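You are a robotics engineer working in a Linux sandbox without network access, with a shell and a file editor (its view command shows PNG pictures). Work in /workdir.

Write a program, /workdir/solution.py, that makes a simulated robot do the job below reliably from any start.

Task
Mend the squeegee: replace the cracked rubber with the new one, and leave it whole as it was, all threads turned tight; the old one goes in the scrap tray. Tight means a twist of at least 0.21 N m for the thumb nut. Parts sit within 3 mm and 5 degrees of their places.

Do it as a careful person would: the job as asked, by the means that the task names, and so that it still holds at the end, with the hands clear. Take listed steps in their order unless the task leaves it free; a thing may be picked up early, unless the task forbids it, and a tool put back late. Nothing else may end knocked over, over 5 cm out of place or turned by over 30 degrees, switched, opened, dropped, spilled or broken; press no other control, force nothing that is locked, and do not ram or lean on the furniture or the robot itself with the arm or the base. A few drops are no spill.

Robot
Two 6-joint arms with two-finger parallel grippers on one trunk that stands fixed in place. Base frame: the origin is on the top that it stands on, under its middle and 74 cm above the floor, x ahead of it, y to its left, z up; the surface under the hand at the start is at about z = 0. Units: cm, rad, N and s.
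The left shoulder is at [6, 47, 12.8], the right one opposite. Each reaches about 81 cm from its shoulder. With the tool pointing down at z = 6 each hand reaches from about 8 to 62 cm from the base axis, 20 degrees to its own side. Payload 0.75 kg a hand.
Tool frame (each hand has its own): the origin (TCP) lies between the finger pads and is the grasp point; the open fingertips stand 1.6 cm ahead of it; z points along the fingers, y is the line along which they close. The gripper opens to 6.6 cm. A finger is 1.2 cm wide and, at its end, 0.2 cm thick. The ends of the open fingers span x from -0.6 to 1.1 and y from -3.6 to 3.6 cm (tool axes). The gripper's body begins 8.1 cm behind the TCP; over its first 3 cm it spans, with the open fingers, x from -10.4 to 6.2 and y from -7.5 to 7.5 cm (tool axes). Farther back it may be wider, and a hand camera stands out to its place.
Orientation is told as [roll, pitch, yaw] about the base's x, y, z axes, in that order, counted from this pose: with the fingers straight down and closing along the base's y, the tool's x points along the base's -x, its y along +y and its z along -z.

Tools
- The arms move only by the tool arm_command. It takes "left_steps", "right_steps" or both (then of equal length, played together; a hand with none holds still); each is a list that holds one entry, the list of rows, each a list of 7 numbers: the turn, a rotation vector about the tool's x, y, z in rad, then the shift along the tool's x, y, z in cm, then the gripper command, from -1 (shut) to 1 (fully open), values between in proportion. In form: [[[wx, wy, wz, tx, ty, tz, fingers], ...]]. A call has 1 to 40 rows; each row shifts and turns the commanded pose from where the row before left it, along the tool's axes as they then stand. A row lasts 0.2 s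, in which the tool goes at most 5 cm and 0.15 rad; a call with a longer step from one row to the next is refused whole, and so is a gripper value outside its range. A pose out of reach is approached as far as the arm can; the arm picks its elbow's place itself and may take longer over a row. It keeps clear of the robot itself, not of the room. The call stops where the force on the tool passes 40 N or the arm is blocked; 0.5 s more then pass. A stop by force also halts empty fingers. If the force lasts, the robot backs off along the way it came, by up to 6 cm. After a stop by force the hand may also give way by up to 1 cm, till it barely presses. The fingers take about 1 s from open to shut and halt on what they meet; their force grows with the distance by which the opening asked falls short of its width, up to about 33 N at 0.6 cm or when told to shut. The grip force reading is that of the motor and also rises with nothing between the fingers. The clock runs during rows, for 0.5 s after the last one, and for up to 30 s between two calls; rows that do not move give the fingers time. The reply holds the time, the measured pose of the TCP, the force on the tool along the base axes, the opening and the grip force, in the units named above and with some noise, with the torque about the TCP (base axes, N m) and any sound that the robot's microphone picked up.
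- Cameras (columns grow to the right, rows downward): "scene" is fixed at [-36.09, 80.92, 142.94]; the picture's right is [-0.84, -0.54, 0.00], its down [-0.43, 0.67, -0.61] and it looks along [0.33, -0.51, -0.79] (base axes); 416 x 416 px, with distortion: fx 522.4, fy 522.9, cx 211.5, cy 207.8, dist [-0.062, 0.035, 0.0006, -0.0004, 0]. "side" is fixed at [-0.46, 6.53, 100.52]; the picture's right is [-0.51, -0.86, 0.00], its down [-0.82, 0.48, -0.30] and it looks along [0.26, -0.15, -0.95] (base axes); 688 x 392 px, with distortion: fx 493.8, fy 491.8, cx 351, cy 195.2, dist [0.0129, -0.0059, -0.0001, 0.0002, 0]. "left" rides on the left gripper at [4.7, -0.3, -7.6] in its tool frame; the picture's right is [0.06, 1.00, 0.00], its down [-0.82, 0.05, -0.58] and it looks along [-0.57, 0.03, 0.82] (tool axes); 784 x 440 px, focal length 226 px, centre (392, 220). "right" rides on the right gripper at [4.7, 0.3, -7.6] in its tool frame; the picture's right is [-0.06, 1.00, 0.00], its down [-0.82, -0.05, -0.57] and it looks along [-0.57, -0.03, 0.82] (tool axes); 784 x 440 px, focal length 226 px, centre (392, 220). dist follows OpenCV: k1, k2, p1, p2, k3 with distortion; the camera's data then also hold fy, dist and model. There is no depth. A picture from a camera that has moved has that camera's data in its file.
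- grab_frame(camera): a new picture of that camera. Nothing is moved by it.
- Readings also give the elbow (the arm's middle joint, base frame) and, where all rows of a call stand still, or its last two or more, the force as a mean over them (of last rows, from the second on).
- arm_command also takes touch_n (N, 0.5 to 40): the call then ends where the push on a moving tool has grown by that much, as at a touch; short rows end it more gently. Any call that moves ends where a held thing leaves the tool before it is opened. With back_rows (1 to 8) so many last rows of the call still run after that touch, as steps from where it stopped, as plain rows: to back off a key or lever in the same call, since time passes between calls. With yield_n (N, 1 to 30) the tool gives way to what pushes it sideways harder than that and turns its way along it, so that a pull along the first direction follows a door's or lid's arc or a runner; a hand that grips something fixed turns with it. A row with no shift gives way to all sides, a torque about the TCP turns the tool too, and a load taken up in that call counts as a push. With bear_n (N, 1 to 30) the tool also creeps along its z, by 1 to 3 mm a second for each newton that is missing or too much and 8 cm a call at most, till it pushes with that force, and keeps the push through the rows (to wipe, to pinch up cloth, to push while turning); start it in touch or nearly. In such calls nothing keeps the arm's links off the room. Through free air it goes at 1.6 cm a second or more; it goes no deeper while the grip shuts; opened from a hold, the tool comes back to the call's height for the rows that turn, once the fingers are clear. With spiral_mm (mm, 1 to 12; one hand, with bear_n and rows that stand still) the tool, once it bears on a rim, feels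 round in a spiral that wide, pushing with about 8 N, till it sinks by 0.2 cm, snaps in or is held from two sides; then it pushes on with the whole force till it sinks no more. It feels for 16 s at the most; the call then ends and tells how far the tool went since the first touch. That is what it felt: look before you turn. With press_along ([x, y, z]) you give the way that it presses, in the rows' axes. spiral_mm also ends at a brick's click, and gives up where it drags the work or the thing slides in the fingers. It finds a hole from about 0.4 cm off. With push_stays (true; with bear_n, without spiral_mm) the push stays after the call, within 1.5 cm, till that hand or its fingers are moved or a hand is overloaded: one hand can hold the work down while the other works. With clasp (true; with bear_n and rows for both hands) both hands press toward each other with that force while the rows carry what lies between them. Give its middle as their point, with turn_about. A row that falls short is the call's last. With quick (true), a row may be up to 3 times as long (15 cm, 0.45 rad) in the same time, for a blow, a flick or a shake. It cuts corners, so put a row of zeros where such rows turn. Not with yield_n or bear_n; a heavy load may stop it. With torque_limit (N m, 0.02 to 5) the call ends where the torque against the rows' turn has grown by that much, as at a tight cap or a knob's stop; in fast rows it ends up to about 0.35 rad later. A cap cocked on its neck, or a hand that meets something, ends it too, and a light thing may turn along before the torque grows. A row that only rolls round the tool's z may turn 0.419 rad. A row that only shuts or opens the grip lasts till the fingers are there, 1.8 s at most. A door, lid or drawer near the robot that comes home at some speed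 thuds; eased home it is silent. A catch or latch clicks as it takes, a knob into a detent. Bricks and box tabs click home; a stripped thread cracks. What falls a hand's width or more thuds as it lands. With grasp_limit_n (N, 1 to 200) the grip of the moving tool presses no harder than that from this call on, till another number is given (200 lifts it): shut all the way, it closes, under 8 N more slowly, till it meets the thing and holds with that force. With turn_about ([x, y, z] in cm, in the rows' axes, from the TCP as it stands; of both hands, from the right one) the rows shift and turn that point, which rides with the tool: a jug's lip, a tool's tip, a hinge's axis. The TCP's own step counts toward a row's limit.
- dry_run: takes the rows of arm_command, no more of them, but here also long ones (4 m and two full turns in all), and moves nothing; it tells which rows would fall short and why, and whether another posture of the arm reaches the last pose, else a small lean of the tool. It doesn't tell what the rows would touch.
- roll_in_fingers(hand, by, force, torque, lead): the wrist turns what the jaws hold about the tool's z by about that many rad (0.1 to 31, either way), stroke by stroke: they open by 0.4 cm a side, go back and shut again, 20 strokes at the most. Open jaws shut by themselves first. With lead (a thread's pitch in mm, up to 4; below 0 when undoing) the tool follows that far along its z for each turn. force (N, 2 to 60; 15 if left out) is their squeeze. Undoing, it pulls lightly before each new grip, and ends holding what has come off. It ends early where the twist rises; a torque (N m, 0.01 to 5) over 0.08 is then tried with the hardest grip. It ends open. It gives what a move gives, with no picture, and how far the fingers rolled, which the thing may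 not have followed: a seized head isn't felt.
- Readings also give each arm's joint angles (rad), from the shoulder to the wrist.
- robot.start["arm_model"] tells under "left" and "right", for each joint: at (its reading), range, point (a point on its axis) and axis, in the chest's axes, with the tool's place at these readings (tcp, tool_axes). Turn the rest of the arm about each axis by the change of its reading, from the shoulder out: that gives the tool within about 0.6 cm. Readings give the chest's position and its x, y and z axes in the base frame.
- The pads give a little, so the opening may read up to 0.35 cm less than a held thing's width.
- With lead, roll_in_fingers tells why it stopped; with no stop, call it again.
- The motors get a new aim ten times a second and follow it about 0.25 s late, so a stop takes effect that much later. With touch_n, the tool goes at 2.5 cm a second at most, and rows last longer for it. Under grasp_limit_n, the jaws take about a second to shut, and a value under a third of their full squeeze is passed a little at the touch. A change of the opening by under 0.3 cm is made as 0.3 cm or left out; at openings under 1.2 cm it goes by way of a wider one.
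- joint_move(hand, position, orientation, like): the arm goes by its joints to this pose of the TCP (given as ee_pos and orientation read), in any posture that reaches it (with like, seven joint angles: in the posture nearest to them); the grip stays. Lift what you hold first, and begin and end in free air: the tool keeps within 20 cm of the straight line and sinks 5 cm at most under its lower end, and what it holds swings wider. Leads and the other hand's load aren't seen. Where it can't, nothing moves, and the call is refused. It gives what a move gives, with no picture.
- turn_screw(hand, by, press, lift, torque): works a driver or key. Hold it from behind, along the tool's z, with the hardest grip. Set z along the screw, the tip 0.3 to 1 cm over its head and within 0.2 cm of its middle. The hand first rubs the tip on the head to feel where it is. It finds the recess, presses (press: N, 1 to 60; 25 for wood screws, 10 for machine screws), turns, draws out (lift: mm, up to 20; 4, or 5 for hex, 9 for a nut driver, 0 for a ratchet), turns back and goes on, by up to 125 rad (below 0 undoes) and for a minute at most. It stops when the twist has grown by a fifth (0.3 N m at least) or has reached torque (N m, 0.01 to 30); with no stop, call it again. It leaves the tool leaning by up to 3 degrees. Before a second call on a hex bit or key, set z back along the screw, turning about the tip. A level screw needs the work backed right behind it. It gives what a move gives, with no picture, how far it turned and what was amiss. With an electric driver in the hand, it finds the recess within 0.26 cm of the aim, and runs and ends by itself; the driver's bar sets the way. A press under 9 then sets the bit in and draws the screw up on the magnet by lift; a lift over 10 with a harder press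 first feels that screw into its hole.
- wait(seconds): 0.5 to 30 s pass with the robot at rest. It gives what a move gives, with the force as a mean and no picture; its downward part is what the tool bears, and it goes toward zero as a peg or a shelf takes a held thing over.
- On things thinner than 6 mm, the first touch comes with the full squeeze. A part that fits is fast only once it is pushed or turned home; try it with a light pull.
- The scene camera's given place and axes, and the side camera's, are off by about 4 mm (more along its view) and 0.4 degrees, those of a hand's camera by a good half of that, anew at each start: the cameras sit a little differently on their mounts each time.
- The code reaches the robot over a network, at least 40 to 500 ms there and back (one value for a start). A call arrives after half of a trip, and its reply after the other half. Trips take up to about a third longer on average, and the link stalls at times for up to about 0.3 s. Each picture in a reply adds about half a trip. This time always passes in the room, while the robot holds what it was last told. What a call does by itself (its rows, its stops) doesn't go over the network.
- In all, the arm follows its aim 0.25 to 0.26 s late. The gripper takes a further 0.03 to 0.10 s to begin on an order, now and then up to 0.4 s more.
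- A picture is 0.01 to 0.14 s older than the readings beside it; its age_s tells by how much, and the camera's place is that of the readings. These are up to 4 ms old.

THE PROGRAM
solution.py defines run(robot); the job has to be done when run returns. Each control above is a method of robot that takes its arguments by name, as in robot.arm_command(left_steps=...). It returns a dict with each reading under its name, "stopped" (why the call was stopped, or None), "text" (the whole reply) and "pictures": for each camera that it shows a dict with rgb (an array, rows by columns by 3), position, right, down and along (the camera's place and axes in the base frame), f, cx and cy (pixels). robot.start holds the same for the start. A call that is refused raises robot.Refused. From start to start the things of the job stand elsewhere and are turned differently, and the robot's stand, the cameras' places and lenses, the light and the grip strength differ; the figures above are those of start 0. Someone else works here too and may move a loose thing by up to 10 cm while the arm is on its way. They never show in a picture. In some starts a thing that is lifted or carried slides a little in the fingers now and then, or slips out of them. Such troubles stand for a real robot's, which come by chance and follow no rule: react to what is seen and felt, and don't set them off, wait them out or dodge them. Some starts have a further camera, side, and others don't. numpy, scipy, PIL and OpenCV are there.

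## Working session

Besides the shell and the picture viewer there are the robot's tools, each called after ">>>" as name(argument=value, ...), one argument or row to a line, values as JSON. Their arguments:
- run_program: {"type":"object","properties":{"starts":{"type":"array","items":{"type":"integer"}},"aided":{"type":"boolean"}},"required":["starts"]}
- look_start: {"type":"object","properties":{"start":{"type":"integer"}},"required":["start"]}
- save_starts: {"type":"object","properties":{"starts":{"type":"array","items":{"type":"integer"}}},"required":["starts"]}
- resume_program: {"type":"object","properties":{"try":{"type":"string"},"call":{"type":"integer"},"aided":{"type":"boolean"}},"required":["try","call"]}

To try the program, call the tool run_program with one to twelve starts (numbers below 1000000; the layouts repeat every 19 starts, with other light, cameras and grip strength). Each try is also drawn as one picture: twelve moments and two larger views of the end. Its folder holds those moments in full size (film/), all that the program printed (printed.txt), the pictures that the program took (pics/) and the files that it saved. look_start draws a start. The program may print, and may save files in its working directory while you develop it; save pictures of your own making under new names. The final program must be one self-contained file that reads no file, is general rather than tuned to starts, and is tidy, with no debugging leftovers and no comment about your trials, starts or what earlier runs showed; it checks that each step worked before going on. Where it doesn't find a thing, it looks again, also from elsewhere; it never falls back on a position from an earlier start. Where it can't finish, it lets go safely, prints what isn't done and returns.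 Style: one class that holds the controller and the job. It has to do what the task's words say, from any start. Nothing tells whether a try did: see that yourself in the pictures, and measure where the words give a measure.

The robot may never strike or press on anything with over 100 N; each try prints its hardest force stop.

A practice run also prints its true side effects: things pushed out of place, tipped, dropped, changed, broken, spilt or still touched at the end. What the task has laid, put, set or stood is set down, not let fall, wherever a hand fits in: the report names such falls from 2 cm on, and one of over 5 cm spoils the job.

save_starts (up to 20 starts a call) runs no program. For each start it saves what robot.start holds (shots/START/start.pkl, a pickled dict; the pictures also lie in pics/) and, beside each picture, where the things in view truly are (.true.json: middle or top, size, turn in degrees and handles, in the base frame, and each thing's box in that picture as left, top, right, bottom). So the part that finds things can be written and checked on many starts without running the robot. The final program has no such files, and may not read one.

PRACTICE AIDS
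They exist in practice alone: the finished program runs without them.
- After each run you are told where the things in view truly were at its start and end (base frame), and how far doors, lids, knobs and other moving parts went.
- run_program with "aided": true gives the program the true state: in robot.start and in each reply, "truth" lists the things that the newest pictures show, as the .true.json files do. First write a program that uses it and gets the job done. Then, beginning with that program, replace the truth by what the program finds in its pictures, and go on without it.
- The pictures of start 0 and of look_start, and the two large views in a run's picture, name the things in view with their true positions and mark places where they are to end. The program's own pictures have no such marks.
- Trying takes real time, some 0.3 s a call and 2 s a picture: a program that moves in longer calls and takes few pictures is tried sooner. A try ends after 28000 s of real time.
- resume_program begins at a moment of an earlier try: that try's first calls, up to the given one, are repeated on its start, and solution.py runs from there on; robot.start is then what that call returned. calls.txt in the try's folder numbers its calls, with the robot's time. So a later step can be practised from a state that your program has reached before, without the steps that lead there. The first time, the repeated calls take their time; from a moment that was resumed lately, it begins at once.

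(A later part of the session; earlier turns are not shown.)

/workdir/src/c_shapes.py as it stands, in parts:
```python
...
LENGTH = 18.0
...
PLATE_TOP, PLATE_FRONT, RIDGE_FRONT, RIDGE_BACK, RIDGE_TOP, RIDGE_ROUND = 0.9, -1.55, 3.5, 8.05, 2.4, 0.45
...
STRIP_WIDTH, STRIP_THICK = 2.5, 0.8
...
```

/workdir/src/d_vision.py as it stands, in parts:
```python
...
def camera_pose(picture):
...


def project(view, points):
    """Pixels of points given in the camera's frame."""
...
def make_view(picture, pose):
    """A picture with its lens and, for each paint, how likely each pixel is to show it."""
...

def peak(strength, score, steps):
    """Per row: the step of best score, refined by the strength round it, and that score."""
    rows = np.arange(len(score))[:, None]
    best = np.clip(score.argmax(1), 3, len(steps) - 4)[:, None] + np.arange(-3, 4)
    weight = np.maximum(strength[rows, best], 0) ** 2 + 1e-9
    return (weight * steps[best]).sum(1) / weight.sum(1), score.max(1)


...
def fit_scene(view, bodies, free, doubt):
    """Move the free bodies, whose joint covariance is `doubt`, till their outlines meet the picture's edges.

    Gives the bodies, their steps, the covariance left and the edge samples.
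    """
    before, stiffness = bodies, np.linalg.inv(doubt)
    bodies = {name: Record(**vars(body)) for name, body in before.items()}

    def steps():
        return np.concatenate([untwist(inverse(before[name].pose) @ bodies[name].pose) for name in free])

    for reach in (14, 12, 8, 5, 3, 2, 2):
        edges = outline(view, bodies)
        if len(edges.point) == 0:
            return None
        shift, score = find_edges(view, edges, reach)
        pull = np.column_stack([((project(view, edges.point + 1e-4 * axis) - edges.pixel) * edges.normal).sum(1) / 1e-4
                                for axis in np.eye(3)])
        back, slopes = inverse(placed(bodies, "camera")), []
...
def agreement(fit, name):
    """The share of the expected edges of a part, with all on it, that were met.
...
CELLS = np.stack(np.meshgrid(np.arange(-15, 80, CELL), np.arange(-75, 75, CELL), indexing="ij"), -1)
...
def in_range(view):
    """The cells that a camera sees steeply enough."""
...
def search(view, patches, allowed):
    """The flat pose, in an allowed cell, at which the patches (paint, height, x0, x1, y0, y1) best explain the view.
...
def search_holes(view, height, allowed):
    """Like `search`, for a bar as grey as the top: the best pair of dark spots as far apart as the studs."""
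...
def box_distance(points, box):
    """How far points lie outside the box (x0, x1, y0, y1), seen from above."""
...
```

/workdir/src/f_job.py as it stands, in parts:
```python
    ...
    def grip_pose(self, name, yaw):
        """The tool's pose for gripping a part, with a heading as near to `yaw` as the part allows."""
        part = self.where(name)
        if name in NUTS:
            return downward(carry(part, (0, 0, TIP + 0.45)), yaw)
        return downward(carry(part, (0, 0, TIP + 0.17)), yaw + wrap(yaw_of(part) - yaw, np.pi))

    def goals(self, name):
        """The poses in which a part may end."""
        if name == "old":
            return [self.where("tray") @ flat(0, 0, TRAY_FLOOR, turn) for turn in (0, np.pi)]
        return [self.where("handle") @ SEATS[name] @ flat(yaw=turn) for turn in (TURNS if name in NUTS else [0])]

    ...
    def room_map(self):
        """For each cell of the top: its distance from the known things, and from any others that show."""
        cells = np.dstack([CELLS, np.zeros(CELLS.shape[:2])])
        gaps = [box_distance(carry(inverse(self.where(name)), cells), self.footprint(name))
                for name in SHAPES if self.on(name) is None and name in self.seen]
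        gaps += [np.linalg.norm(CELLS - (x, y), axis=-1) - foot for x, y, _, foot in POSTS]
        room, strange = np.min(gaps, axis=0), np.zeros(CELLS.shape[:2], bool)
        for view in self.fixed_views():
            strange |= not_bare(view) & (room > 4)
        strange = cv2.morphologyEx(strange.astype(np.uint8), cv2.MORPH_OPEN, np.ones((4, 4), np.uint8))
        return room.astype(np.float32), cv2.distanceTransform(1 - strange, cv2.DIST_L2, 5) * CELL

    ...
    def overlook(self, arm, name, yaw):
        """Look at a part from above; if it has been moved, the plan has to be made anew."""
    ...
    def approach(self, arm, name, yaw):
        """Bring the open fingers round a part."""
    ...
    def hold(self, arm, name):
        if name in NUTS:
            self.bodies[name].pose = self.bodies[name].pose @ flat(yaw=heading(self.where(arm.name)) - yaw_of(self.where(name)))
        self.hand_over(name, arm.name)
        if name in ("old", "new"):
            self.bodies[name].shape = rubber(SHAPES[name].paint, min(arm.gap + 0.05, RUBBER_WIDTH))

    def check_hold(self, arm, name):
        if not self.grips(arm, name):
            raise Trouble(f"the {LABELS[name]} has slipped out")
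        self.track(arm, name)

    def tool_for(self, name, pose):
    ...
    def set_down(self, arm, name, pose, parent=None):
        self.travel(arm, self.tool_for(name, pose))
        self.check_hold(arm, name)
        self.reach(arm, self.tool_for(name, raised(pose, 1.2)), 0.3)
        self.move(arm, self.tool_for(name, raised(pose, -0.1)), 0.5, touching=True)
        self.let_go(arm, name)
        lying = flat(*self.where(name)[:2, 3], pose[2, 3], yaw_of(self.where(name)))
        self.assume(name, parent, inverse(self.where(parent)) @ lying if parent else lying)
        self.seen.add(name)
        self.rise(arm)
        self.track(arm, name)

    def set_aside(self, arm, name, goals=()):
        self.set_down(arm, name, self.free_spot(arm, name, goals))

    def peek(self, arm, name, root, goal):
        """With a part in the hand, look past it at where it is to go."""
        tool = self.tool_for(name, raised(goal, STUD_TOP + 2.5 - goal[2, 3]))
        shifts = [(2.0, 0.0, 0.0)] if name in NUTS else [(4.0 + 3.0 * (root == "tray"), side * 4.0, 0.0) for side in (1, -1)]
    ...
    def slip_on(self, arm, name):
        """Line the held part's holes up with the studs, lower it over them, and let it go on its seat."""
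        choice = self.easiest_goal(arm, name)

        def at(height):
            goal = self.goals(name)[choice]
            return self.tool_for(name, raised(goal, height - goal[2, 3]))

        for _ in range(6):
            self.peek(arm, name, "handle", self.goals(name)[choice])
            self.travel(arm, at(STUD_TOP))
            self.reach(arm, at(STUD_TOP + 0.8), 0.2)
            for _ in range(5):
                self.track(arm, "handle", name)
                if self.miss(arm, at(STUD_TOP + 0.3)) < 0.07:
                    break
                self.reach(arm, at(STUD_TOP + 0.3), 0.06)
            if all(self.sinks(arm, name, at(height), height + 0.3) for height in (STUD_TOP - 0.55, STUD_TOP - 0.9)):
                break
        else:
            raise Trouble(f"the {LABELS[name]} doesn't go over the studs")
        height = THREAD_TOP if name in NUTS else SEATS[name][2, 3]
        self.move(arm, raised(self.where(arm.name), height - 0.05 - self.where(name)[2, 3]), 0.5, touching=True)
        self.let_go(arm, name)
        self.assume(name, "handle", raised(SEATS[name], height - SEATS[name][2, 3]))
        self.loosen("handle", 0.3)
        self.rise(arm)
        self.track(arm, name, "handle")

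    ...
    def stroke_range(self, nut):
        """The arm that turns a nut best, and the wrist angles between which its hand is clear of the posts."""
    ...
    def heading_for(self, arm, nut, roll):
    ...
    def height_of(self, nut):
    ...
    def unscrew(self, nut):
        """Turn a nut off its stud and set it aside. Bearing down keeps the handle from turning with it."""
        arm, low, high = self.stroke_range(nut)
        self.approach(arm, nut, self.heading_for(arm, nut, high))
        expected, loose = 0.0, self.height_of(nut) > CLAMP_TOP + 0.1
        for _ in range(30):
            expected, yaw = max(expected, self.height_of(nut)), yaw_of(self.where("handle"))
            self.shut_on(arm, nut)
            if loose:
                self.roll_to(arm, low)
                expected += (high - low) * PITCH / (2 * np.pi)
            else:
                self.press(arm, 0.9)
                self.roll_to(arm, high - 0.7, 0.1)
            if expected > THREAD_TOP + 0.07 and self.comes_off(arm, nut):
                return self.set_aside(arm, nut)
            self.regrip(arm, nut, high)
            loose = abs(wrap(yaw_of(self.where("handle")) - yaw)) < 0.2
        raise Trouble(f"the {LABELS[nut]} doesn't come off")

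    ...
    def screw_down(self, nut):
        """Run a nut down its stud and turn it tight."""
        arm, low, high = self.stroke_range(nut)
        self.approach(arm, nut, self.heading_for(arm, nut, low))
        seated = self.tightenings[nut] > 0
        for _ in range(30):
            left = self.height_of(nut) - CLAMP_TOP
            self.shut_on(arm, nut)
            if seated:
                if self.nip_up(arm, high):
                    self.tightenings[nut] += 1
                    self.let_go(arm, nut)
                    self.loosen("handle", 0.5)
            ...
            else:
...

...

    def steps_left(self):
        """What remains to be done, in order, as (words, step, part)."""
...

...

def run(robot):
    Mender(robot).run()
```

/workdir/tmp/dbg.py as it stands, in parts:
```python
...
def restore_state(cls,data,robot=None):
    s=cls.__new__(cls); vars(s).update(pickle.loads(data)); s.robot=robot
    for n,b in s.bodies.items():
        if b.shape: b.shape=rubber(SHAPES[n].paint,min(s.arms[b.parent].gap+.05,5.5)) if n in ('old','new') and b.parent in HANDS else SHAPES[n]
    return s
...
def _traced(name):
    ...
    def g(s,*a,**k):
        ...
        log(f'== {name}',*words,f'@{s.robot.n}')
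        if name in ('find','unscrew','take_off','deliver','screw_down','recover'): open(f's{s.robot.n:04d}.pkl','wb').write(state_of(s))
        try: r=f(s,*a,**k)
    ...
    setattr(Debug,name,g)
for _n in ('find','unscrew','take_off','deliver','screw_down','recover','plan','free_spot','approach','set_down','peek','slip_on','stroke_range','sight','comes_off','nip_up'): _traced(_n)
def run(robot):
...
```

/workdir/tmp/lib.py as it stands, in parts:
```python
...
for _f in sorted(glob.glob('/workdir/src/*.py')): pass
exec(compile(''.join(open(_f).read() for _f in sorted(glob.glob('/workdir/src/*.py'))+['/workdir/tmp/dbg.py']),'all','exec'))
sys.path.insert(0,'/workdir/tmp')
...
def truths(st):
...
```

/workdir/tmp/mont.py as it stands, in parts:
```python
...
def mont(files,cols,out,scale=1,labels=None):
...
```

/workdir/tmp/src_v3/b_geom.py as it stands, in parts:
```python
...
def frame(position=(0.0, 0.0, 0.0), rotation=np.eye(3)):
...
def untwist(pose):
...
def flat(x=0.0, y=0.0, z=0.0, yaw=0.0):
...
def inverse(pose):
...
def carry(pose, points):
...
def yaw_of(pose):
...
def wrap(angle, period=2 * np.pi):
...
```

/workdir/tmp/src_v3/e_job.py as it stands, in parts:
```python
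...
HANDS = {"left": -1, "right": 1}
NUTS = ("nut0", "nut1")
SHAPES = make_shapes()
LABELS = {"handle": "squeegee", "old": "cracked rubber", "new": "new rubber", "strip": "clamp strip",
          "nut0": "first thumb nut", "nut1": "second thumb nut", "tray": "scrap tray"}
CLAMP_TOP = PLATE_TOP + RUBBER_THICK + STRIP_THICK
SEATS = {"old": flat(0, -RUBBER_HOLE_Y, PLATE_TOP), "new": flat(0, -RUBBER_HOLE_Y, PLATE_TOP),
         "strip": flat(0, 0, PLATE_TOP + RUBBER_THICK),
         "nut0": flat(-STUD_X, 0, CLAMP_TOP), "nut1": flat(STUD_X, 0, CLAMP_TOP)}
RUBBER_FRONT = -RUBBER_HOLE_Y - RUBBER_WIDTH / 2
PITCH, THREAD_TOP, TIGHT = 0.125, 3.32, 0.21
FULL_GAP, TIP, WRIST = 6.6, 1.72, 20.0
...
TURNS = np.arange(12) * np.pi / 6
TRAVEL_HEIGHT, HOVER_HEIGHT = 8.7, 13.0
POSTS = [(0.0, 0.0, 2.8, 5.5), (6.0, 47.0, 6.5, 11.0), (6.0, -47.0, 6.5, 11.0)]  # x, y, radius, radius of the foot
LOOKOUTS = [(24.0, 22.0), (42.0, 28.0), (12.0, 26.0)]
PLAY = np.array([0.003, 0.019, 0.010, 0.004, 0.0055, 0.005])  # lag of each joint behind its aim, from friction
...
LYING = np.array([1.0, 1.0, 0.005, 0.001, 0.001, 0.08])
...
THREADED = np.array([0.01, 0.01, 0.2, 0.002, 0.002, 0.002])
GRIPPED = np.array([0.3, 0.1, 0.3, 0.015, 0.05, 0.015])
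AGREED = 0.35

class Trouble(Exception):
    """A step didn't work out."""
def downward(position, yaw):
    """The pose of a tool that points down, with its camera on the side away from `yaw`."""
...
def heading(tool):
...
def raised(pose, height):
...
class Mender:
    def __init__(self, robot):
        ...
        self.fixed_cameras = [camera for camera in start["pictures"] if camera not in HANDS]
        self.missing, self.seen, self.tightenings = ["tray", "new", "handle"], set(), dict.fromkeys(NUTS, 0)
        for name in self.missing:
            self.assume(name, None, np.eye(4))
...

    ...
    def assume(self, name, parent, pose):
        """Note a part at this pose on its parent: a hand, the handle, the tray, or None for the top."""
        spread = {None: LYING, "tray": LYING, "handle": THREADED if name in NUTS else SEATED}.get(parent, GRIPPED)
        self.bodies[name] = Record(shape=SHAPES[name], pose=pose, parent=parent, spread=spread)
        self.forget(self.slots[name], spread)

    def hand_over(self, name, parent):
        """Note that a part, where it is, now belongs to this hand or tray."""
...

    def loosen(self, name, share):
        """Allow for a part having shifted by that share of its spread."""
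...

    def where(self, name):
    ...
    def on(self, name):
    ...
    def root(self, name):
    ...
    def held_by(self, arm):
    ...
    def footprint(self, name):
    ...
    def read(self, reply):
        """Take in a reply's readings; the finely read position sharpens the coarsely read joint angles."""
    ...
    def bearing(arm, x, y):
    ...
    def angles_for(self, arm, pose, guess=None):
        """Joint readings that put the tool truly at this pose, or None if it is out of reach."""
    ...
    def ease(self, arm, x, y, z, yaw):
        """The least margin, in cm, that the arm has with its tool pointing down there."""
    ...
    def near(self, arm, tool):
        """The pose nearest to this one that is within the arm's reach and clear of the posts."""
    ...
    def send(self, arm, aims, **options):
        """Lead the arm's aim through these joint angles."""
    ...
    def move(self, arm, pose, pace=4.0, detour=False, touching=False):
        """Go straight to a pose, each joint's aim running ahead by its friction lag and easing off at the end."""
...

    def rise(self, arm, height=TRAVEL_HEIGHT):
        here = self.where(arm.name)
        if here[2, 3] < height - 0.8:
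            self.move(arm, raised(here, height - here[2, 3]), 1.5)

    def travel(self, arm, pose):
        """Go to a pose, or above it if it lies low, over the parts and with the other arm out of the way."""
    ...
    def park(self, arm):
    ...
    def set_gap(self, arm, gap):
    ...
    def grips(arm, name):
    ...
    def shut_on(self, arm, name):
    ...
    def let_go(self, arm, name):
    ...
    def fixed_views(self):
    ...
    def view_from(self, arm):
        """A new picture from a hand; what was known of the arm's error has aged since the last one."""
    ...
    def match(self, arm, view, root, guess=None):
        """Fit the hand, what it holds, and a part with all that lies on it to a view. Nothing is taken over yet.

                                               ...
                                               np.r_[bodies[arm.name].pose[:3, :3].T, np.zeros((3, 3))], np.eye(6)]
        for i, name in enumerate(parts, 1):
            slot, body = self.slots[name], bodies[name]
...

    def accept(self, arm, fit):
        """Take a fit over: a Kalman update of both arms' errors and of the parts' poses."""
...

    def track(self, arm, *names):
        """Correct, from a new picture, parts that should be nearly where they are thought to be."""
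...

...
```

View /workdir/tmp/m1.png

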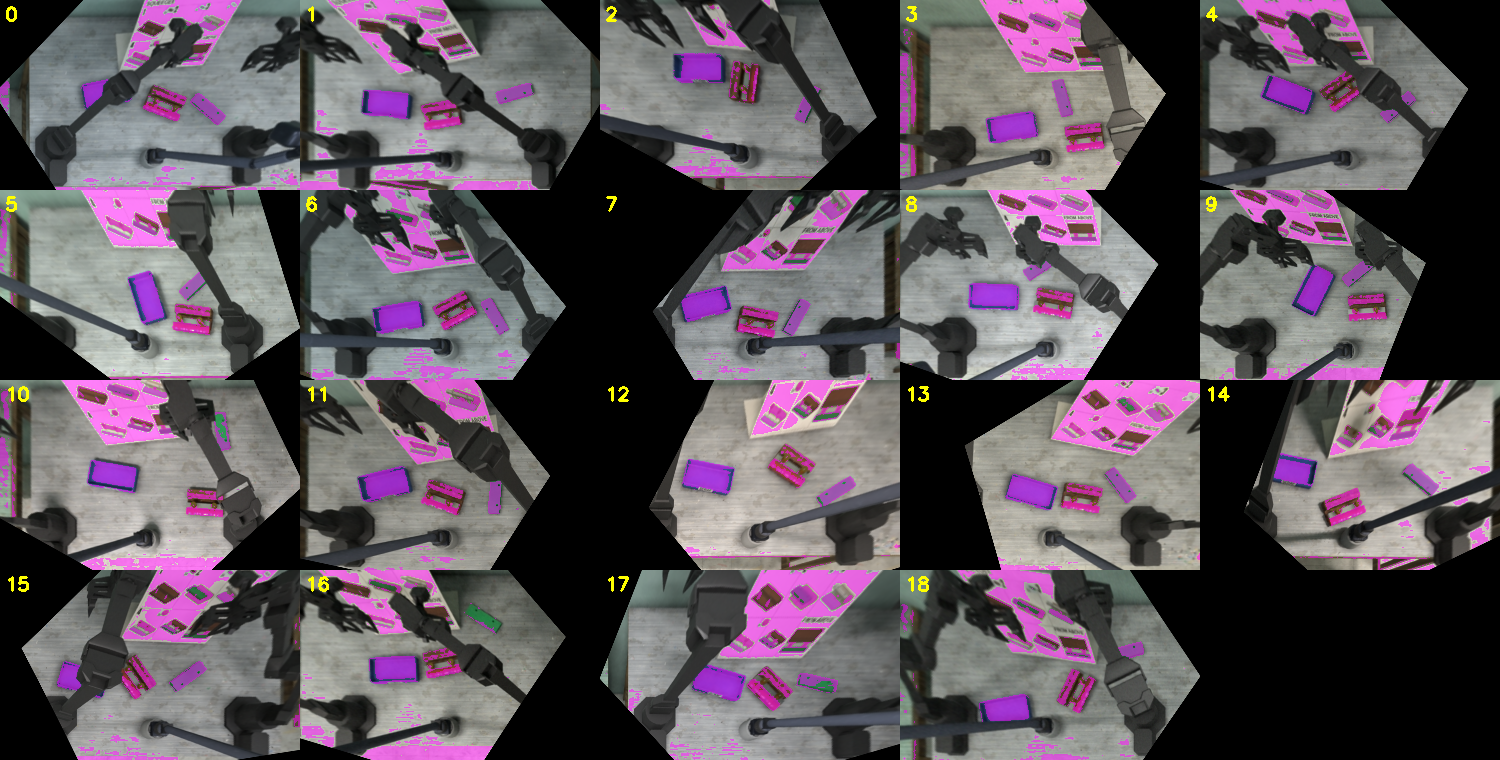

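```bash
cd /workdir && python - <<'E'
def sub(s,a,b,new):
    i=s.index(a); j=s.index(b,i) if b else len(s)
    return s[:i]+new+s[j:]
def rep(s,a,b):
    assert s.count(a)==1,(a,s.count(a))
    return s.replace(a,b)
# ---- vision
p='src/d_vision.py'; s=open(p).read()
s=rep(s,'''    Gives the bodies, their steps, the covariance left and the edge samples.
    """
    before, stiffness = bodies, np.linalg.inv(doubt)
    bodies = {name: Record(**vars(body)) for name, body in before.items()}

    def steps():
        return np.concatenate([untwist(inverse(before[name].pose) @ bodies[name].pose) for name in free])
''','''    `free` holds their expected poses. Gives the bodies, their steps from there, the covariance left and the edge samples.
    """
    stiffness = np.linalg.inv(doubt)

    def steps():
        return np.concatenate([untwist(inverse(pose) @ bodies[name].pose) for name, pose in free.items()])
''')
s=rep(s,'''def peak(strength, score, steps):''','''def blanked(view, outlines):
    """A copy of a view in which whatever lies within each of these sets of points counts as hidden."""
    view = Record(**{**vars(view), "clear": view.clear.copy()})
    for points in outlines:
        local = carry(inverse(view.pose), points)
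        if local[:, 2].max() > 2:
            cv2.fillConvexPoly(view.clear, cv2.convexHull(project(view, local[local[:, 2] > 2]).astype(np.int32)), 0.0)
    return view


def peak(strength, score, steps):''')
open(p,'w').write(s)
# ---- knowledge and looking
p='src/e_job.py'; s=open(p).read()
s=rep(s,"TRAVEL_HEIGHT, HOVER_HEIGHT = 8.7, 13.0","TRAVEL_HEIGHT, HOVER_HEIGHT, LOOKOUT_HEIGHT = 8.7, 13.0, 30.0")
s=rep(s,"LOOKOUTS = [(24.0, 22.0), (42.0, 28.0), (12.0, 26.0)]","LOOKOUTS = [(24.0, 22.0), (40.0, 28.0), (12.0, 26.0)]\nWORKSPACE = box_distance(CELLS, (-5, 68, -65, 65)) == 0")
s=rep(s,"GRIPPED = np.array([0.3, 0.1, 0.3, 0.015, 0.05, 0.015])","GRIPPED = np.array([0.2, 0.1, 0.4, 0.015, 0.04, 0.015])\nASKEW = np.array([1.0, 1.0, 0.8, 0.15, 0.15, 0.08])")
s=rep(s,"AGREED = 0.35","AGREED, SURE = 0.35, 0.7  # shares of a part's edges that are met")
s=rep(s,'''        self.missing, self.seen, self.tightenings = ["tray", "new", "handle"], set(), dict.fromkeys(NUTS, 0)
''','''        self.missing, self.seen, self.fallen = ["tray", "new", "handle"], set(), set()
        self.tightenings, self.unchecked = dict.fromkeys(NUTS, 0), ["handle", "tray"]
''')
s=rep(s,"Record(shape=SHAPES[name], pose=pose, parent=parent, spread=spread)","Record(shape=SHAPES[name], pose=pose, rest=pose, parent=parent, spread=spread)")
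s=rep(s,'''    def loosen(self, name, share):''','''    def lose(self, name):
        """Note that a part has got away, so that it has to be found and picked up."""
        pose = self.where(name)
        self.assume(name, None, flat(*pose[:2, 3], yaw=yaw_of(pose)))
        self.missing.append(name)
        self.seen.add(name)
        self.fallen.add(name)

    def loosen(self, name, share):''')
s=sub(s,'''        for i, name in enumerate(parts, 1):''','''        if fit:''','''        expected = {arm.name: bodies[arm.name].pose}
        for i, name in enumerate(parts, 1):
            slot, body = self.slots[name], bodies[name]
            lens[6 * i:6 * i + 6, slot] = np.eye(6)
            if name == root and guess is not None:
                body.pose, body.spread = guess
            elif body.parent == "handle":
                body.pose = raised(SEATS[name], (body.pose[2, 3] - CLAMP_TOP) * (name in NUTS))
            expected[name] = body.rest if body.parent == arm.name else body.pose
            if name == root and guess is None:
                doubt[slot, slot] += np.diag((0.05 * body.spread) ** 2)
            else:
                doubt[slot, :], doubt[:, slot] = 0.0, 0.0
                doubt[slot, slot] = np.diag(body.spread ** 2)
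        bodies["camera"] = Record(shape=None, pose=arm.mount, parent=arm.name)
        fit = fit_scene(view, bodies, expected, lens @ doubt @ lens.T)
''')
s=sub(s,"    def track(self, arm, *names):",None,'''    def shows(self, arm, *names):
        """Correct, from a new picture, parts that should be nearly where they are thought to be. Tells if they are."""
        fit = self.match(arm, self.view_from(arm), self.root(names[0]))
        if min(agreement(fit, name) for name in names) < AGREED:
            return False
        self.accept(arm, fit)
        return True

    def track(self, arm, *names):
        if not self.shows(arm, *names):
            raise Trouble(f"the {LABELS[names[0]]} doesn't show where it should be")

    def patches(self, name):
        """What a part looks like from above, as patches for `search`."""
        if name != "handle":
            return [(SHAPES[name].paint, SHAPES[name].top, *SHAPES[name].box)]
        rubbers = [SHAPES[rubber].paint for rubber in ("old", "new") if self.on(rubber) == "handle"]
        ends, edge = (-LENGTH / 2, LENGTH / 2), STRIP_WIDTH / 2
        return ([("brown", 2.0, *ends, edge if rubbers else PLATE_FRONT, RIDGE_BACK)]
                + [(paint, 1.8, *ends, RUBBER_FRONT, -edge if self.on("strip") == "handle" else edge) for paint in rubbers])

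    def locate(self, view, name, allowed, lift=0.0):
        """Where in the allowed cells a part shows best if it lies that far above the top, and how well."""
        twins = [other for other in NUTS if name in NUTS and other != name and other not in self.missing]
        held = [other for other in SHAPES if self.on(other) in HANDS]
        view = blanked(view, [carry(self.where(other), SHAPES[other].edges["point"] * (1 + (other in twins), 1 + (other in twins), 1))
                              for other in twins + held])
        if name == "strip":
            return search_holes(view, STRIP_THICK + lift, allowed)
        return search(view, [(paint, height + lift, *box) for paint, height, *box in self.patches(name)], allowed)

    def guesses(self, view, name, lift):
        """The poses that a part may have near its last place, going by its colours; the least turned comes first."""
        known = self.where(name)
        guess, score = self.locate(view, name, np.linalg.norm(CELLS - known[:2, 3], axis=-1) < 14, lift)
        if score < 0.15:
            return []
        if name in NUTS:
            return [flat(*guess[:2, 3], lift, yaw_of(known))]
        ways = [guess @ flat(0, 0, lift), guess @ flat(0, sum(self.footprint(name)[2:]), lift, np.pi)]
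        ways.sort(key=lambda way: abs(wrap(yaw_of(way) - yaw_of(known))))
        return ways[:1 if name in ("tray", "strip") else 2]

    def sight(self, arm, name):
        """Find a loose part in a new picture, even if it lies some way off or, after a fall, on something else."""
        view = self.view_from(arm)
        fits = [self.match(arm, view, name)]
        fits += [self.match(arm, view, name, (guess, LYING)) for guess in self.guesses(view, name, 0.0)]
        for lift in (0.8, 2.0, 3.2, 4.4) if name in self.fallen else ():
            if max(agreement(fit, name) for fit in fits) < 0.85:
                fits += [self.match(arm, view, name, (guess, ASKEW)) for guess in self.guesses(view, name, lift)]
        fit = fits[np.argmax([agreement(fit, name) - 0.03 * min(rank, 3) for rank, fit in enumerate(fits)])]
        if agreement(fit, name) < AGREED:
            return False
        self.accept(arm, fit)
        return True

    def overviews(self):
        """Ever more laborious sets of views of the whole top."""
        yield self.fixed_views()
        for arm in self.arms.values():
            self.park(arm)
        yield self.fixed_views()
        for x, y in LOOKOUTS:
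            for arm in self.arms.values():
                self.travel(arm, downward((x, -arm.side * y, LOOKOUT_HEIGHT), 0.0))
                yield [self.view_from(arm)]

    def leads(self, name):
        """Places where a part may lie: where it was last, then where it shows in ever new views."""
        if name in self.seen:
            yield self.where(name)
        for views in self.overviews():
            found = [self.locate(view, name, WORKSPACE & in_range(view)) for view in views]
            guess, score = max(found, key=lambda result: result[1], default=(None, 0.0))
            if score > 0.35:
                yield guess

    def hover(self, arm, name, yaw, height=HOVER_HEIGHT):
        """Go to where the camera overlooks a part."""
        box = self.footprint(name)
        middle = carry(self.where(name), (0, (box[2] + box[3]) / 2, 0))
        self.travel(arm, downward((*middle[:2], height), yaw) @ frame((1.5, 0, 0)))

    def vantage(self, name):
        """The arm and heading that overlook a part most easily, across its length."""
        pose = self.where(name)
        return max(((arm, yaw_of(pose) + turn) for arm in self.arms.values() for turn in (np.pi / 2, -np.pi / 2)),
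                   key=lambda way: self.ease(way[0], *pose[:2, 3], HOVER_HEIGHT, way[1]))

    def follow(self, name):
        """Look for a part round its supposed place: from a height that clears everything, then from close by."""
        place = self.where(name)[:2, 3]
        arm = min(self.arms.values(), key=lambda arm: np.linalg.norm(place - arm.shoulder[:2]))
        self.rise(arm, LOOKOUT_HEIGHT)
        self.hover(arm, name, self.bearing(arm, *place), LOOKOUT_HEIGHT)
        if not self.sight(arm, name):
            return False
        arm, yaw = self.vantage(name)
        self.hover(arm, name, yaw)
        return self.sight(arm, name)

    def find(self, name):
        last = self.where(name)
        for guess in self.leads(name):
            self.assume(name, None, guess)
            self.loosen(name, 1.5)
            if self.follow(name):
                self.missing.remove(name)
                self.seen.add(name)
                return self.settle(name)
        self.assume(name, None, last)
        raise Trouble(f"the {LABELS[name]} can't be found")

    def settle(self, name):
        """Note a part that has fallen onto its own seat as lying there."""
        if name in self.fallen:
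            ends = np.array([(0, 0, 0)] if name in NUTS else [(x, 0, 0) for x in (-LENGTH / 2, LENGTH / 2)])
            off = abs(carry(inverse(self.where("handle") @ SEATS[name]) @ self.where(name), ends) - ends).max(0)
            if (off < (0.6, 0.6, 1.2 if name in NUTS else 0.35)).all():
                self.assume(name, "handle", raised(SEATS[name], off[2] * (name in NUTS)))
                self.fallen.remove(name)

    def miss_part(self, name):
        self.missing.append(name)
        raise Trouble(f"the {LABELS[name]} isn't where it was")
''')
s=rep(s,'''    def rise(self, arm, height=TRAVEL_HEIGHT):
        here = self.where(arm.name)
        if here[2, 3] < height - 0.8:
            self.move(arm, raised(here, height - here[2, 3]), 1.5)
''','''    def rise(self, arm):
        here = self.where(arm.name)
        if here[2, 3] < TRAVEL_HEIGHT - 0.8:
            self.move(arm, raised(here, TRAVEL_HEIGHT - here[2, 3]), 1.5)
''')
s=rep(s,'''        self.rise(arm, LOOKOUT_HEIGHT)
        self.hover(arm, name, self.bearing''','''        self.travel(arm, raised(self.where(arm.name), LOOKOUT_HEIGHT - self.where(arm.name)[2, 3]))
        self.hover(arm, name, self.bearing''')
open(p,'w').write(s)
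# ---- job
p='src/f_job.py'; s=open(p).read()
s=sub(s,"        part = self.where(name)\n        if name in NUTS:","    def goals(",'''        part = self.where(name)
        turn = yaw - yaw_of(part)
        if name in NUTS:
            return part @ downward((0, 0, TIP + 0.45), turn)
        return part @ downward((0, 0, TIP + 0.17), turn - wrap(turn, np.pi))

''')
s=rep(s,'''self.footprint(name))
                for name in SHAPES''','''self.footprint(name)) - 10 * (name in self.missing)
                for name in SHAPES''')
s=rep(s,'''        self.hand_over(name, arm.name)
''','''        self.hand_over(name, arm.name)
        self.fallen.discard(name)
''')
s=rep(s,'''has slipped out")
        self.track(arm, name)
''','''has slipped out")
        self.shows(arm, name)
''')
s=rep(s,'''        self.rise(arm)
        self.track(arm, name)

''','''        self.rise(arm)
        self.check_place(arm, name)

    def check_place(self, arm, name):
        if not self.shows(arm, name):
            self.lose(name)
            raise Trouble(f"the {LABELS[name]} doesn't lie where it was put")

''')
s=rep(s,'''        self.rise(arm)
        self.track(arm, name, "handle")
''','''        self.rise(arm)
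        self.check_place(arm, name)
''')
s=rep(s,'''        for _ in range(6):
            self.peek''','''        for _ in range(2):
            self.peek''')
s=sub(s,"    def steps_left(self):","def run(robot):",'''    def inspect(self, root):
        """Have a last look at the squeegee or the tray, and at each part that belongs there."""
        arm, yaw = self.vantage(root)
        self.set_gap(arm, FULL_GAP)
        self.overlook(arm, root, yaw)
        for name in SHAPES:
            if self.on(name) == root:
                self.track(arm, name)
                if name in NUTS and self.height_of(name) > CLAMP_TOP + 0.15:
                    self.tightenings[name] = 1
                    raise Trouble(f"the {LABELS[name]} stands too high")
        self.unchecked.remove(root)

    def steps_left(self):
        """What remains to be done, in order, as (words, step, part)."""
        steps = [("find", self.find, name) for name in self.missing]
        steps += [("pick up", self.take_off, name) for name in sorted(self.fallen)]
        if self.on("new") != "handle":
            steps += [("unscrew", self.unscrew, nut) for nut in NUTS if self.on(nut) == "handle"]
            steps += [("take off", self.take_off, "strip")] * (self.on("strip") == "handle")
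        steps += [("scrap", self.deliver, "old")] * (self.on("old") != "tray")
        for name in ("new", "strip", *NUTS):
            if self.on(name) != "handle" or self.on("new") != "handle":
                steps.append(("fit", self.deliver, name))
            if name in NUTS and self.tightenings[name] == 0:
                steps.append(("screw down", self.screw_down, name))
        steps += [("tighten again", self.screw_down, nut) for nut in NUTS if self.tightenings[nut] < 2]
        return steps + [("check", self.inspect, root) for root in self.unchecked]

    def recover(self):
        """After trouble: free the hands, and note what they have dropped."""
        for arm in self.arms.values():
            name = self.held_by(arm)
            if name and self.grips(arm, name):
                self.rise(arm)
                self.set_aside(arm, name)
                continue
            if name:
                self.lose(name)
            if arm.grip == -1:
                self.set_gap(arm, arm.gap + 1.1)
            self.rise(arm)

    def attempt(self, step, *arguments):
        try:
            step(*arguments)
        except (Trouble, self.robot.Refused) as trouble:
            print(f"Trouble: {trouble}.")
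            return False
        return True

    def run(self):
        troubles = 0
        while self.steps_left() and troubles < 14:
            _, step, name = self.steps_left()[0]
            if not self.attempt(step, name):
                troubles += 1
                if not any(self.attempt(self.recover) for _ in range(3)):
                    break
        for arm in self.arms.values():
            if self.held_by(arm):
                self.attempt(self.let_down, arm)
            self.attempt(self.park, arm)
        left = [f"{words} the {LABELS[name]}" for words, _, name in self.steps_left()]
        print("Not done: " + "; ".join(left) + "." if left else "The squeegee is mended.")

    def let_down(self, arm):
        """Lower what a hand still holds till it rests on whatever is under it, and let it go."""
        name = self.held_by(arm)
        goal = self.angles_for(arm, raised(self.where(arm.name), -self.where(name)[2, 3]), arm.angles)
        self.send(arm, [arm.angles if goal is None else goal], touch_n=8)
        self.let_go(arm, name)
        self.lose(name)


''')
open(p,'w').write(s)
p='tmp/dbg.py'; s=open(p).read()
s=s.replace("if name in ('find','unscrew','take_off','deliver','screw_down','recover'):","if name in ('find','unscrew','take_off','deliver','screw_down','recover','inspect'):")
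s=s.replace("for _n in ('find',","for _n in ('inspect','lose','find',")
s=s.replace("    for n,b in s.bodies.items():\n        if b.shape:","    vars(s).setdefault('fallen',set()); vars(s).setdefault('unchecked',['handle','tray'])\n    for n,b in s.bodies.items():\n        vars(b).setdefault('rest',b.pose)\n        if b.shape:")
open(p,'w').write(s)
E
cat tmp/mock.py | head -70
```

```text
"""Kinematic stand-in with ideal vision: checks the job's logic and planning only."""
exec(open('/workdir/tmp/lib.py').read())
class Refused(Exception): pass
class Mock:
    Refused=Refused
    def __init__(s,st):
        s.start=pickle.load(open(f'/workdir/shots/{st}/start.pkl','rb')); d=s.start
        chest=frame(d["chest position"], np.array(d["chest axes"]).T)
        s.ch={h:make_chain(d['arm_model'][h],chest) for h in HANDS}; s.q={h:s.ch[h].at.copy() for h in HANDS}; s.gap={h:6.6 for h in HANDS}
        s.t=0; s.n=0; s.job=None; s.tz=0; s.bad=[]
    def reply(s,stopped=None):
        r={'stopped':stopped}
        for h in HANDS:
            a=np.zeros(7); a[JOINTS]=s.q[h]; r[h+'_joint angles']=a; r[h+'_ee_pos']=forward(s.ch[h],s.q[h])[0][:3,3]; r[h+'_finger_gap']=s.gap[h]; r[h+'_ft_torque']=[0,0,s.tz]
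        return r
    def grab_frame(s,camera): s.t+=.3; return {'pictures':s.start['pictures']}
    def arm_command(s,torque_limit=None,**k):
        (key,rows),=k.items(); h=key[:-6]; s.t+=.8+.2*len(rows[0]); s.n+=1; J=s.job; stop=None; s.tz=0
        for r in rows[0]:
            P=forward(s.ch[h],s.q[h])[0]@twist(np.r_[r[3:6],r[:3]]); q0=s.q[h]
            if abs(np.array(r[:6])).max()>0: s.q[h],short=solve(s.ch[h],P,s.q[h])
            if abs(s.q[h][5])>3.05 or s.q[h][2]<0.3: s.bad.append(('joint',s.q[h].round(2).tolist()))
            g=min(post_gaps(*P[:2,3],heading(P)))
            if g<-0.5: s.bad.append(('post',round(g,1),P[:2,3].round(0).tolist()))
            want=3.3*(r[6]+1)
            near=[n for n in ('nut0','nut1','strip','old','new') if np.linalg.norm(J.grip_pose(n,0)[:3,3]-P[:3,3])<(2.8 if n in NUTS else .6) or J.on(n)==h]
            s.gap[h]=max(want,SHAPES[near[0]].width-.2) if near else want
            if near and want==0 and near[0] in NUTS and J.on(near[0])=='handle':
                b=J.bodies[near[0]]; z=b.pose[2,3]-HANDS[h]*(s.q[h][5]-q0[5])*PITCH/2/np.pi
                b.pose=raised(SEATS[near[0]],np.clip(z,2.6,3.32)-2.6)
                if z<2.6:
                    s.tz=.5
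                    if torque_limit: stop='torque'; break
        return s.reply(stop)
class Ideal(Mender):
    def view_from(s,arm): return None
    def match(s,arm,view,root,guess=None): return Record(bodies=s.bodies)
    def accept(s,arm,fit): pass
    def sight(s,arm,name): return True
    def leads(s,name): yield s.truth[name]
    def fixed_views(s): return s.views
    def room_map(s):
        if not hasattr(s,'wide'): s.wide=super().room_map()[1]
        v,s.views=s.views,[]; room=super().room_map()[0]; s.views=v
        return room,s.wide
    def plan(s,*a):
        r=super().plan(*a); s.notes.append(f'{a[0]}:{r[0].name[0]}'+('' if r[2] else '*')); return r
    def free_spot(s,arm,name,goals):
        r=super().free_spot(arm,name,goals); s.spots.append((name,r)); return r
    def stroke_range(s,nut):
        r=super().stroke_range(nut); s.notes.append(f'{nut}:{r[0].name[0]}[{r[1]:.1f},{r[2]:.1f}]'); return r
agreement=lambda fit,name:1.0
def one(st):
    m=Mock(st); J=Ideal(m); m.job=J; T=truths(st); J.notes=[]; J.spots=[]
    P=lambda t:flat(*t.get('centre',t.get('top'))[:2],0,np.radians(t['yaw']))
    J.truth={'handle':P(T['clamp strip']),'new':P(T['new rubber']),'tray':P(T['scrap'])}
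    J.views=[make_view(p,camera_pose(p)) for c,p in m.start['pictures'].items() if c in ('scene',)]
    J.run(); print(st,'t',round(m.t),'calls',m.n,' '.join(J.notes),m.bad[:3],len(m.bad),flush=True)
    im=np.repeat((np.clip(J.wide,0,11)*10).astype(np.uint8)[...,None],3,2)
    def box(P,b,c):
        q=(carry(P,[(b[0],b[2],0),(b[1],b[2],0),(b[1],b[3],0),(b[0],b[3],0)])[:,:2]-CELLS[0,0])/CELL
        cv2.polylines(im,[q[:,::-1].round().astype(np.int32)],True,c,1)
    for n,p in J.truth.items(): box(p,J.footprint(n),(255,160,0))
    if 'squeegee leaflet' in T: box(P(T['squeegee leaflet']),(-21,21,-9.6,9.6),(255,255,255))
    for x,y,_,r in POSTS: box(flat(x,y),(-r*.9,r*.9)*2,(0,0,0))
    for n,p in J.spots: box(p,SHAPES[n].box,(0,255,255) if n in NUTS else (0,255,0) if n=='strip' else (0,0,255))
    return im[::-1,::-1].copy()
if __name__=='__main__':
    from multiprocessing import Pool
    sts=[int(a) for a in sys.argv[1:]] or range(19)
```

```bash
cd /workdir && python - <<'E'
def sub(s,a,b,new):
    i=s.index(a); j=s.index(b,i) if b else len(s)
    return s[:i]+new+s[j:]
def rep(s,a,b):
    assert s.count(a)==1,(a,s.count(a))
    return s.replace(a,b)
p='src/f_job.py'; s=open(p).read()
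s=sub(s,"        troubles = 0\n","        for arm in self.arms.values():\n            if self.held_by(arm):",'''        tried = []
        while self.steps_left() and tried.count(self.steps_left()[0]) < 6:
            tried.append(self.steps_left()[0])
            if not self.attempt(*tried[-1][1:]) and not any(self.attempt(self.recover) for _ in range(3)):
                break
''')
s=rep(s,'''        seated = self.tightenings[nut] > 0
        for _ in range(30):
            left = self.height_of(nut) - CLAMP_TOP
            self.shut_on(arm, nut)
''','''        seated, first = self.tightenings[nut] > 0, self.height_of(nut) - CLAMP_TOP
        for strokes in range(30):
            left = self.height_of(nut) - CLAMP_TOP
            if left > max(0.25, first + 0.3 - strokes * (high - low) * PITCH / (2 * np.pi)):
                self.unscrew(nut)
                raise Trouble(f"the {LABELS[nut]} didn't run down its stud")
            self.shut_on(arm, nut)
''')
s=rep(s,'''        arm, low, high = self.stroke_range(nut)
        self.approach(arm, nut, self.heading_for(arm, nut, high))
''','''        arm, low, high = self.stroke_range(nut)
        self.approach(arm, nut, self.heading_for(arm, nut, high))
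        self.tightenings[nut] = 0
''')
open(p,'w').write(s)
p='tmp/mock.py'; s=open(p).read()
s=rep(s,"            want=3.3*(r[6]+1)\n",'''            if s.leaf is not None:
                L=carry(inverse(P),s.leaf)
                def bd(lo,hi): return np.linalg.norm(np.maximum(np.maximum(np.array(lo)-L,L-np.array(hi)),0),axis=1).min()
                d=min(bd((-10.4,-7.5,-12),(6.2,7.5,-8.1)),bd((-4,-4,-24),(4,4,-8)),bd((3,-3,-14),(9,3,-6)),bd((-3,-5,-8),(3,5,1.7)))
                if d<s.near[0]: s.near=(round(d,1),h,P[:3,3].round(0).tolist(),round(np.degrees(wrap(heading(P)))),J.notes[-1:] )
            want=3.3*(r[6]+1)
''')
s=rep(s,"    J.views=[",'''    m.leaf=None; m.near=(99,)
    if 'squeegee leaflet' in T:
        u,v=[a.ravel() for a in np.meshgrid(np.linspace(-21,21,29),np.linspace(0,1,20))]
        m.leaf=carry(P(T['squeegee leaflet']),np.c_[u,-9.6+13.2*v,26.6*v])
    J.views=[''')
s=rep(s,"len(m.bad),flush","len(m.bad),'LEAF',m.near,flush")
open(p,'w').write(s)
E
OMP_NUM_THREADS=1 python tmp/mock.py 2>&1 | sed 's/np.float64//g' | cut -c1-330; python - <<'E'
import json,glob
for st in (0,10):
  for f in glob.glob(f'/workdir/shots/{st}/pics/*scene.true.json'):
    for t in json.load(open(f))['things']:
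        if 'leaf' in t['name']: print(t)
E
```

```text
The squeegee is mended.
0 t 809 calls 375 nut0:r[-2.9,2.9] nut1:r[-2.9,2.9] strip:r old:l new:r strip:r nut0:r nut0:r[-2.9,2.9] nut1:r nut1:r[-2.9,2.9] nut0:r[-2.9,2.9] nut1:r[-2.9,2.9] [] 0 LEAF ((0.0), 'right', [40.0, -7.0, 4.0], 48, ['nut0:r'])
The squeegee is mended.
3 t 878 calls 392 nut0:r[-2.9,2.9] nut1:r[-2.9,2.9] strip:r old:r* old:l new:r strip:r nut0:r nut0:r[-2.9,2.9] nut1:r nut1:r[-2.9,2.9] nut0:r[-2.9,2.9] nut1:r[-2.9,2.9] [] 0 LEAF (99,)
The squeegee is mended.
1 t 817 calls 376 nut0:l[-2.9,2.9] nut1:l[-2.9,2.9] strip:l old:l new:r strip:l nut0:l nut0:l[-2.9,2.9] nut1:l nut1:l[-2.9,2.9] nut0:l[-2.9,2.9] nut1:l[-2.9,2.9] [] 0 LEAF ((3.4), 'left', [40.0, 4.0, 2.0], 92, ['nut1:l'])
The squeegee is mended.
4 t 874 calls 384 nut0:l[-2.9,2.9] nut1:r[-2.9,2.9] strip:l old:l new:r strip:l nut0:l nut0:l[-2.9,2.9] nut1:r nut1:r[-2.9,2.9] nut0:l[-2.9,2.9] nut1:r[-2.9,2.9] [] 0 LEAF ((4.4), 'right', [35.0, -2.0, 3.0], 39, ['nut1:r[-2.9,2.9]'])
The squeegee is mended.
2 t 847 calls 392 nut0:r[-2.9,2.9] nut1:r[-2.9,2.9] strip:r old:r* old:l new:r strip:r nut0:r nut0:r[-2.9,2.9] nut1:r nut1:r[-2.9,2.9] nut0:r[-2.9,2.9] nut1:r[-2.9,2.9] [] 0 LEAF ((4.0), 'right', [41.0, -2.0, 3.0], 26, ['nut1:r[-2.9,2.9]'])
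The squeegee is mended.
5 t 835 calls 375 nut0:r[-2.9,2.9] nut1:r[-2.9,2.9] strip:r old:r new:r strip:r nut0:r nut0:r[-2.9,2.9] nut1:r nut1:r[-2.9,2.9] nut0:r[-2.9,2.9] nut1:r[-2.9,2.9] [] 0 LEAF (99,)
The squeegee is mended.
6 t 884 calls 419 nut0:r[-1.1,2.9] nut1:r[-2.9,2.9] strip:l old:l new:r strip:l nut0:r nut0:r[-1.1,2.9] nut1:r nut1:r[-2.9,2.9] nut0:r[-1.1,2.9] nut1:r[-2.9,2.9] [] 0 LEAF ((5.3), 'left', [30.0, 10.0, 3.0], -77, ['strip:l'])
The squeegee is mended.
9 t 816 calls 375 nut0:r[-2.9,2.9] nut1:r[-2.9,2.9] strip:r old:l new:r strip:r nut0:r nut0:r[-2.9,2.9] nut1:r nut1:r[-2.9,2.9] nut0:r[-2.9,2.9] nut1:r[-2.9,2.9] [] 0 LEAF ((7.2), 'right', [40.0, -5.0, 3.0], -51, ['new:r'])
The squeegee is mended.
7 t 1006 calls 510 nut0:l[-2.9,0.6] nut1:r[-0.1,2.9] strip:r old:l new:r strip:r nut0:l nut0:l[-2.9,0.6] nut1:r nut1:r[-0.1,2.9] nut0:r[-0.9,2.9] nut1:r[-0.1,2.9] [] 0 LEAF ((4.5), 'right', [30.0, -10.0, 3.0], 94, ['strip:r'])
The squeegee is mended.
10 t 883 calls 417 nut0:r[-2.9,2.9] nut1:r[-2.1,2.1] strip:r old:r* old:l new:r strip:r nut0:r nut0:r[-2.9,2.9] nut1:r nut1:r[-2.1,2.1] nut0:r[-2.9,2.9] nut1:r[-2.1,2.1] [] 0 LEAF (99,)
The squeegee is mended.
8 t 811 calls 375 nut0:r[-2.9,2.9] nut1:r[-2.9,2.9] strip:r old:l new:l strip:r nut0:r nut0:r[-2.9,2.9] nut1:r nut1:r[-2.9,2.9] nut0:r[-2.9,2.9] nut1:r[-2.9,2.9] [] 0 LEAF ((2.3), 'left', [42.0, 5.0, 0.0], -56, ['new:l'])
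The squeegee is mended.
11 t 808 calls 375 nut0:l[-2.9,2.9] nut1:l[-2.9,2.9] strip:l old:l new:r strip:l nut0:l nut0:l[-2.9,2.9] nut1:l nut1:l[-2.9,2.9] nut0:l[-2.9,2.9] nut1:l[-2.9,2.9] [] 0 LEAF ((4.1), 'left', [36.0, 21.0, 21.0], 0, [])
The squeegee is mended.
12 t 842 calls 389 nut0:r[-2.9,2.9] nut1:r[-2.9,2.9] strip:r old:r* old:l new:r strip:r nut0:r nut0:r[-2.9,2.9] nut1:r nut1:r[-2.9,2.9] nut0:r[-2.9,2.9] nut1:r[-2.9,2.9] [] 0 LEAF ((4.4), 'right', [40.0, -30.0, 1.0], 55, ['strip:r'])
The squeegee is mended.
15 t 842 calls 390 nut0:l[-2.9,2.9] nut1:l[-2.9,2.9] strip:l old:l new:r* new:l strip:l nut0:l nut0:l[-2.9,2.9] nut1:l nut1:l[-2.9,2.9] nut0:l[-2.9,2.9] nut1:l[-2.9,2.9] [('joint', [0.98, 0.83, 0.28, 0.0, 2.04, 0.98])] 1 LEAF ((3.9), 'left', [35.0, 20.0, 1.0], 107, ['nut0:l[-2.9,2.9]'])
The squeegee is mended.
13 t 846 calls 389 nut0:r[-2.9,2.9] nut1:r[-2.9,2.9] strip:r old:r* old:l new:r strip:r nut0:r nut0:r[-2.9,2.9] nut1:r nut1:r[-2.9,2.9] nut0:r[-2.9,2.9] nut1:r[-2.9,2.9] [] 0 LEAF ((3.2), 'right', [39.0, -13.0, 2.0], 81, ['strip:r'])
The squeegee is mended.
16 t 868 calls 384 nut0:l[-2.9,2.9] nut1:r[-2.9,2.9] strip:l old:l new:r strip:l nut0:l nut0:l[-2.9,2.9] nut1:r nut1:r[-2.9,2.9] nut0:l[-2.9,2.9] nut1:r[-2.9,2.9] [] 0 LEAF ((0.0), 'right', [54.0, -17.0, 3.0], 57, ['new:r'])
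The squeegee is mended.
14 t 971 calls 494 nut0:l[-2.9,0.1] nut1:l[-2.9,1.1] strip:l old:l new:r strip:l nut0:l nut0:l[-2.9,0.1] nut1:l nut1:l[-2.9,1.1] nut0:l[-2.9,0.1] nut1:l[-2.9,1.1] [] 0 LEAF ((6.2), 'left', [37.0, 20.0, 21.0], 0, [])
The squeegee is mended.
17 t 821 calls 375 nut0:r[-2.9,2.9] nut1:r[-2.9,2.9] strip:r old:l new:r strip:r nut0:r nut0:r[-2.9,2.9] nut1:r nut1:r[-2.9,2.9] nut0:r[-2.9,2.9] nut1:r[-2.9,2.9] [] 0 LEAF ((1.9), 'right', [26.0, -19.0, 1.0], 22, ['nut0:r'])
The squeegee is mended.
18 t 838 calls 389 nut0:r[-2.9,2.9] nut1:r[-2.9,2.9] strip:r old:r* old:l new:r strip:r nut0:r nut0:r[-2.9,2.9] nut1:r nut1:r[-2.9,2.9] nut0:r[-2.9,2.9] nut1:r[-2.9,2.9] [] 0 LEAF ((1.1), 'right', [38.0, -37.0, 10.0], 105, ['new:r'])
{'name': 'squeegee leaflet', 'centre': [54.8, -5.0, 13.3], 'size': [42.0, 19.3, 26.5], 'yaw': -85.0, 'tilt': 0, 'foot_top_z': [0.0, 26.5], 'box': [61, 87, 178, 236]}
```

```bash
cd /workdir && cat > tmp/t15.py <<'E'
exec(open('/workdir/tmp/lib.py').read())
ims=[];lab=[]
for st,cam in [(0,'scene'),(12,'scene'),(14,'scene'),(16,'scene'),(17,'scene'),(1,'scene')]:
    S=pickle.load(open(f'/workdir/shots/{st}/start.pkl','rb')); T=truths(st); t=T['squeegee leaflet']
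    P=flat(*t['centre'][:2],0,np.radians(t['yaw']))
    pic=S['pictures'][cam]; v=make_view(pic,camera_pose(pic))
    im=cv2.resize(pic['rgb'][...,::-1],None,fx=2.5,fy=2.5,interpolation=cv2.INTER_CUBIC)
    for pts,c in (([(-21,-9.65,0),(21,-9.65,0),(21,3.7,26.5),(-21,3.7,26.5)],(0,0,255)),([(-21,-9.65,0),(21,-9.65,0),(21,9.65,0),(-21,9.65,0)],(255,0,0))):
        q=project(v,carry(inverse(v.pose)@P,pts)); cv2.polylines(im,[((q+.5)*2.5).astype(np.int32)],True,c,1)
    c=((q.mean(0))*2.5).astype(int); c=np.clip(c-[250,330],0,1040-500)
    ims.append(im[c[1]:c[1]+500,c[0]:c[0]+500]); lab.append(str(st))
mont(ims,3,'/workdir/tmp/m1.png',1,labels=lab)
E
python tmp/t15.py
```

```text
(no output)
```

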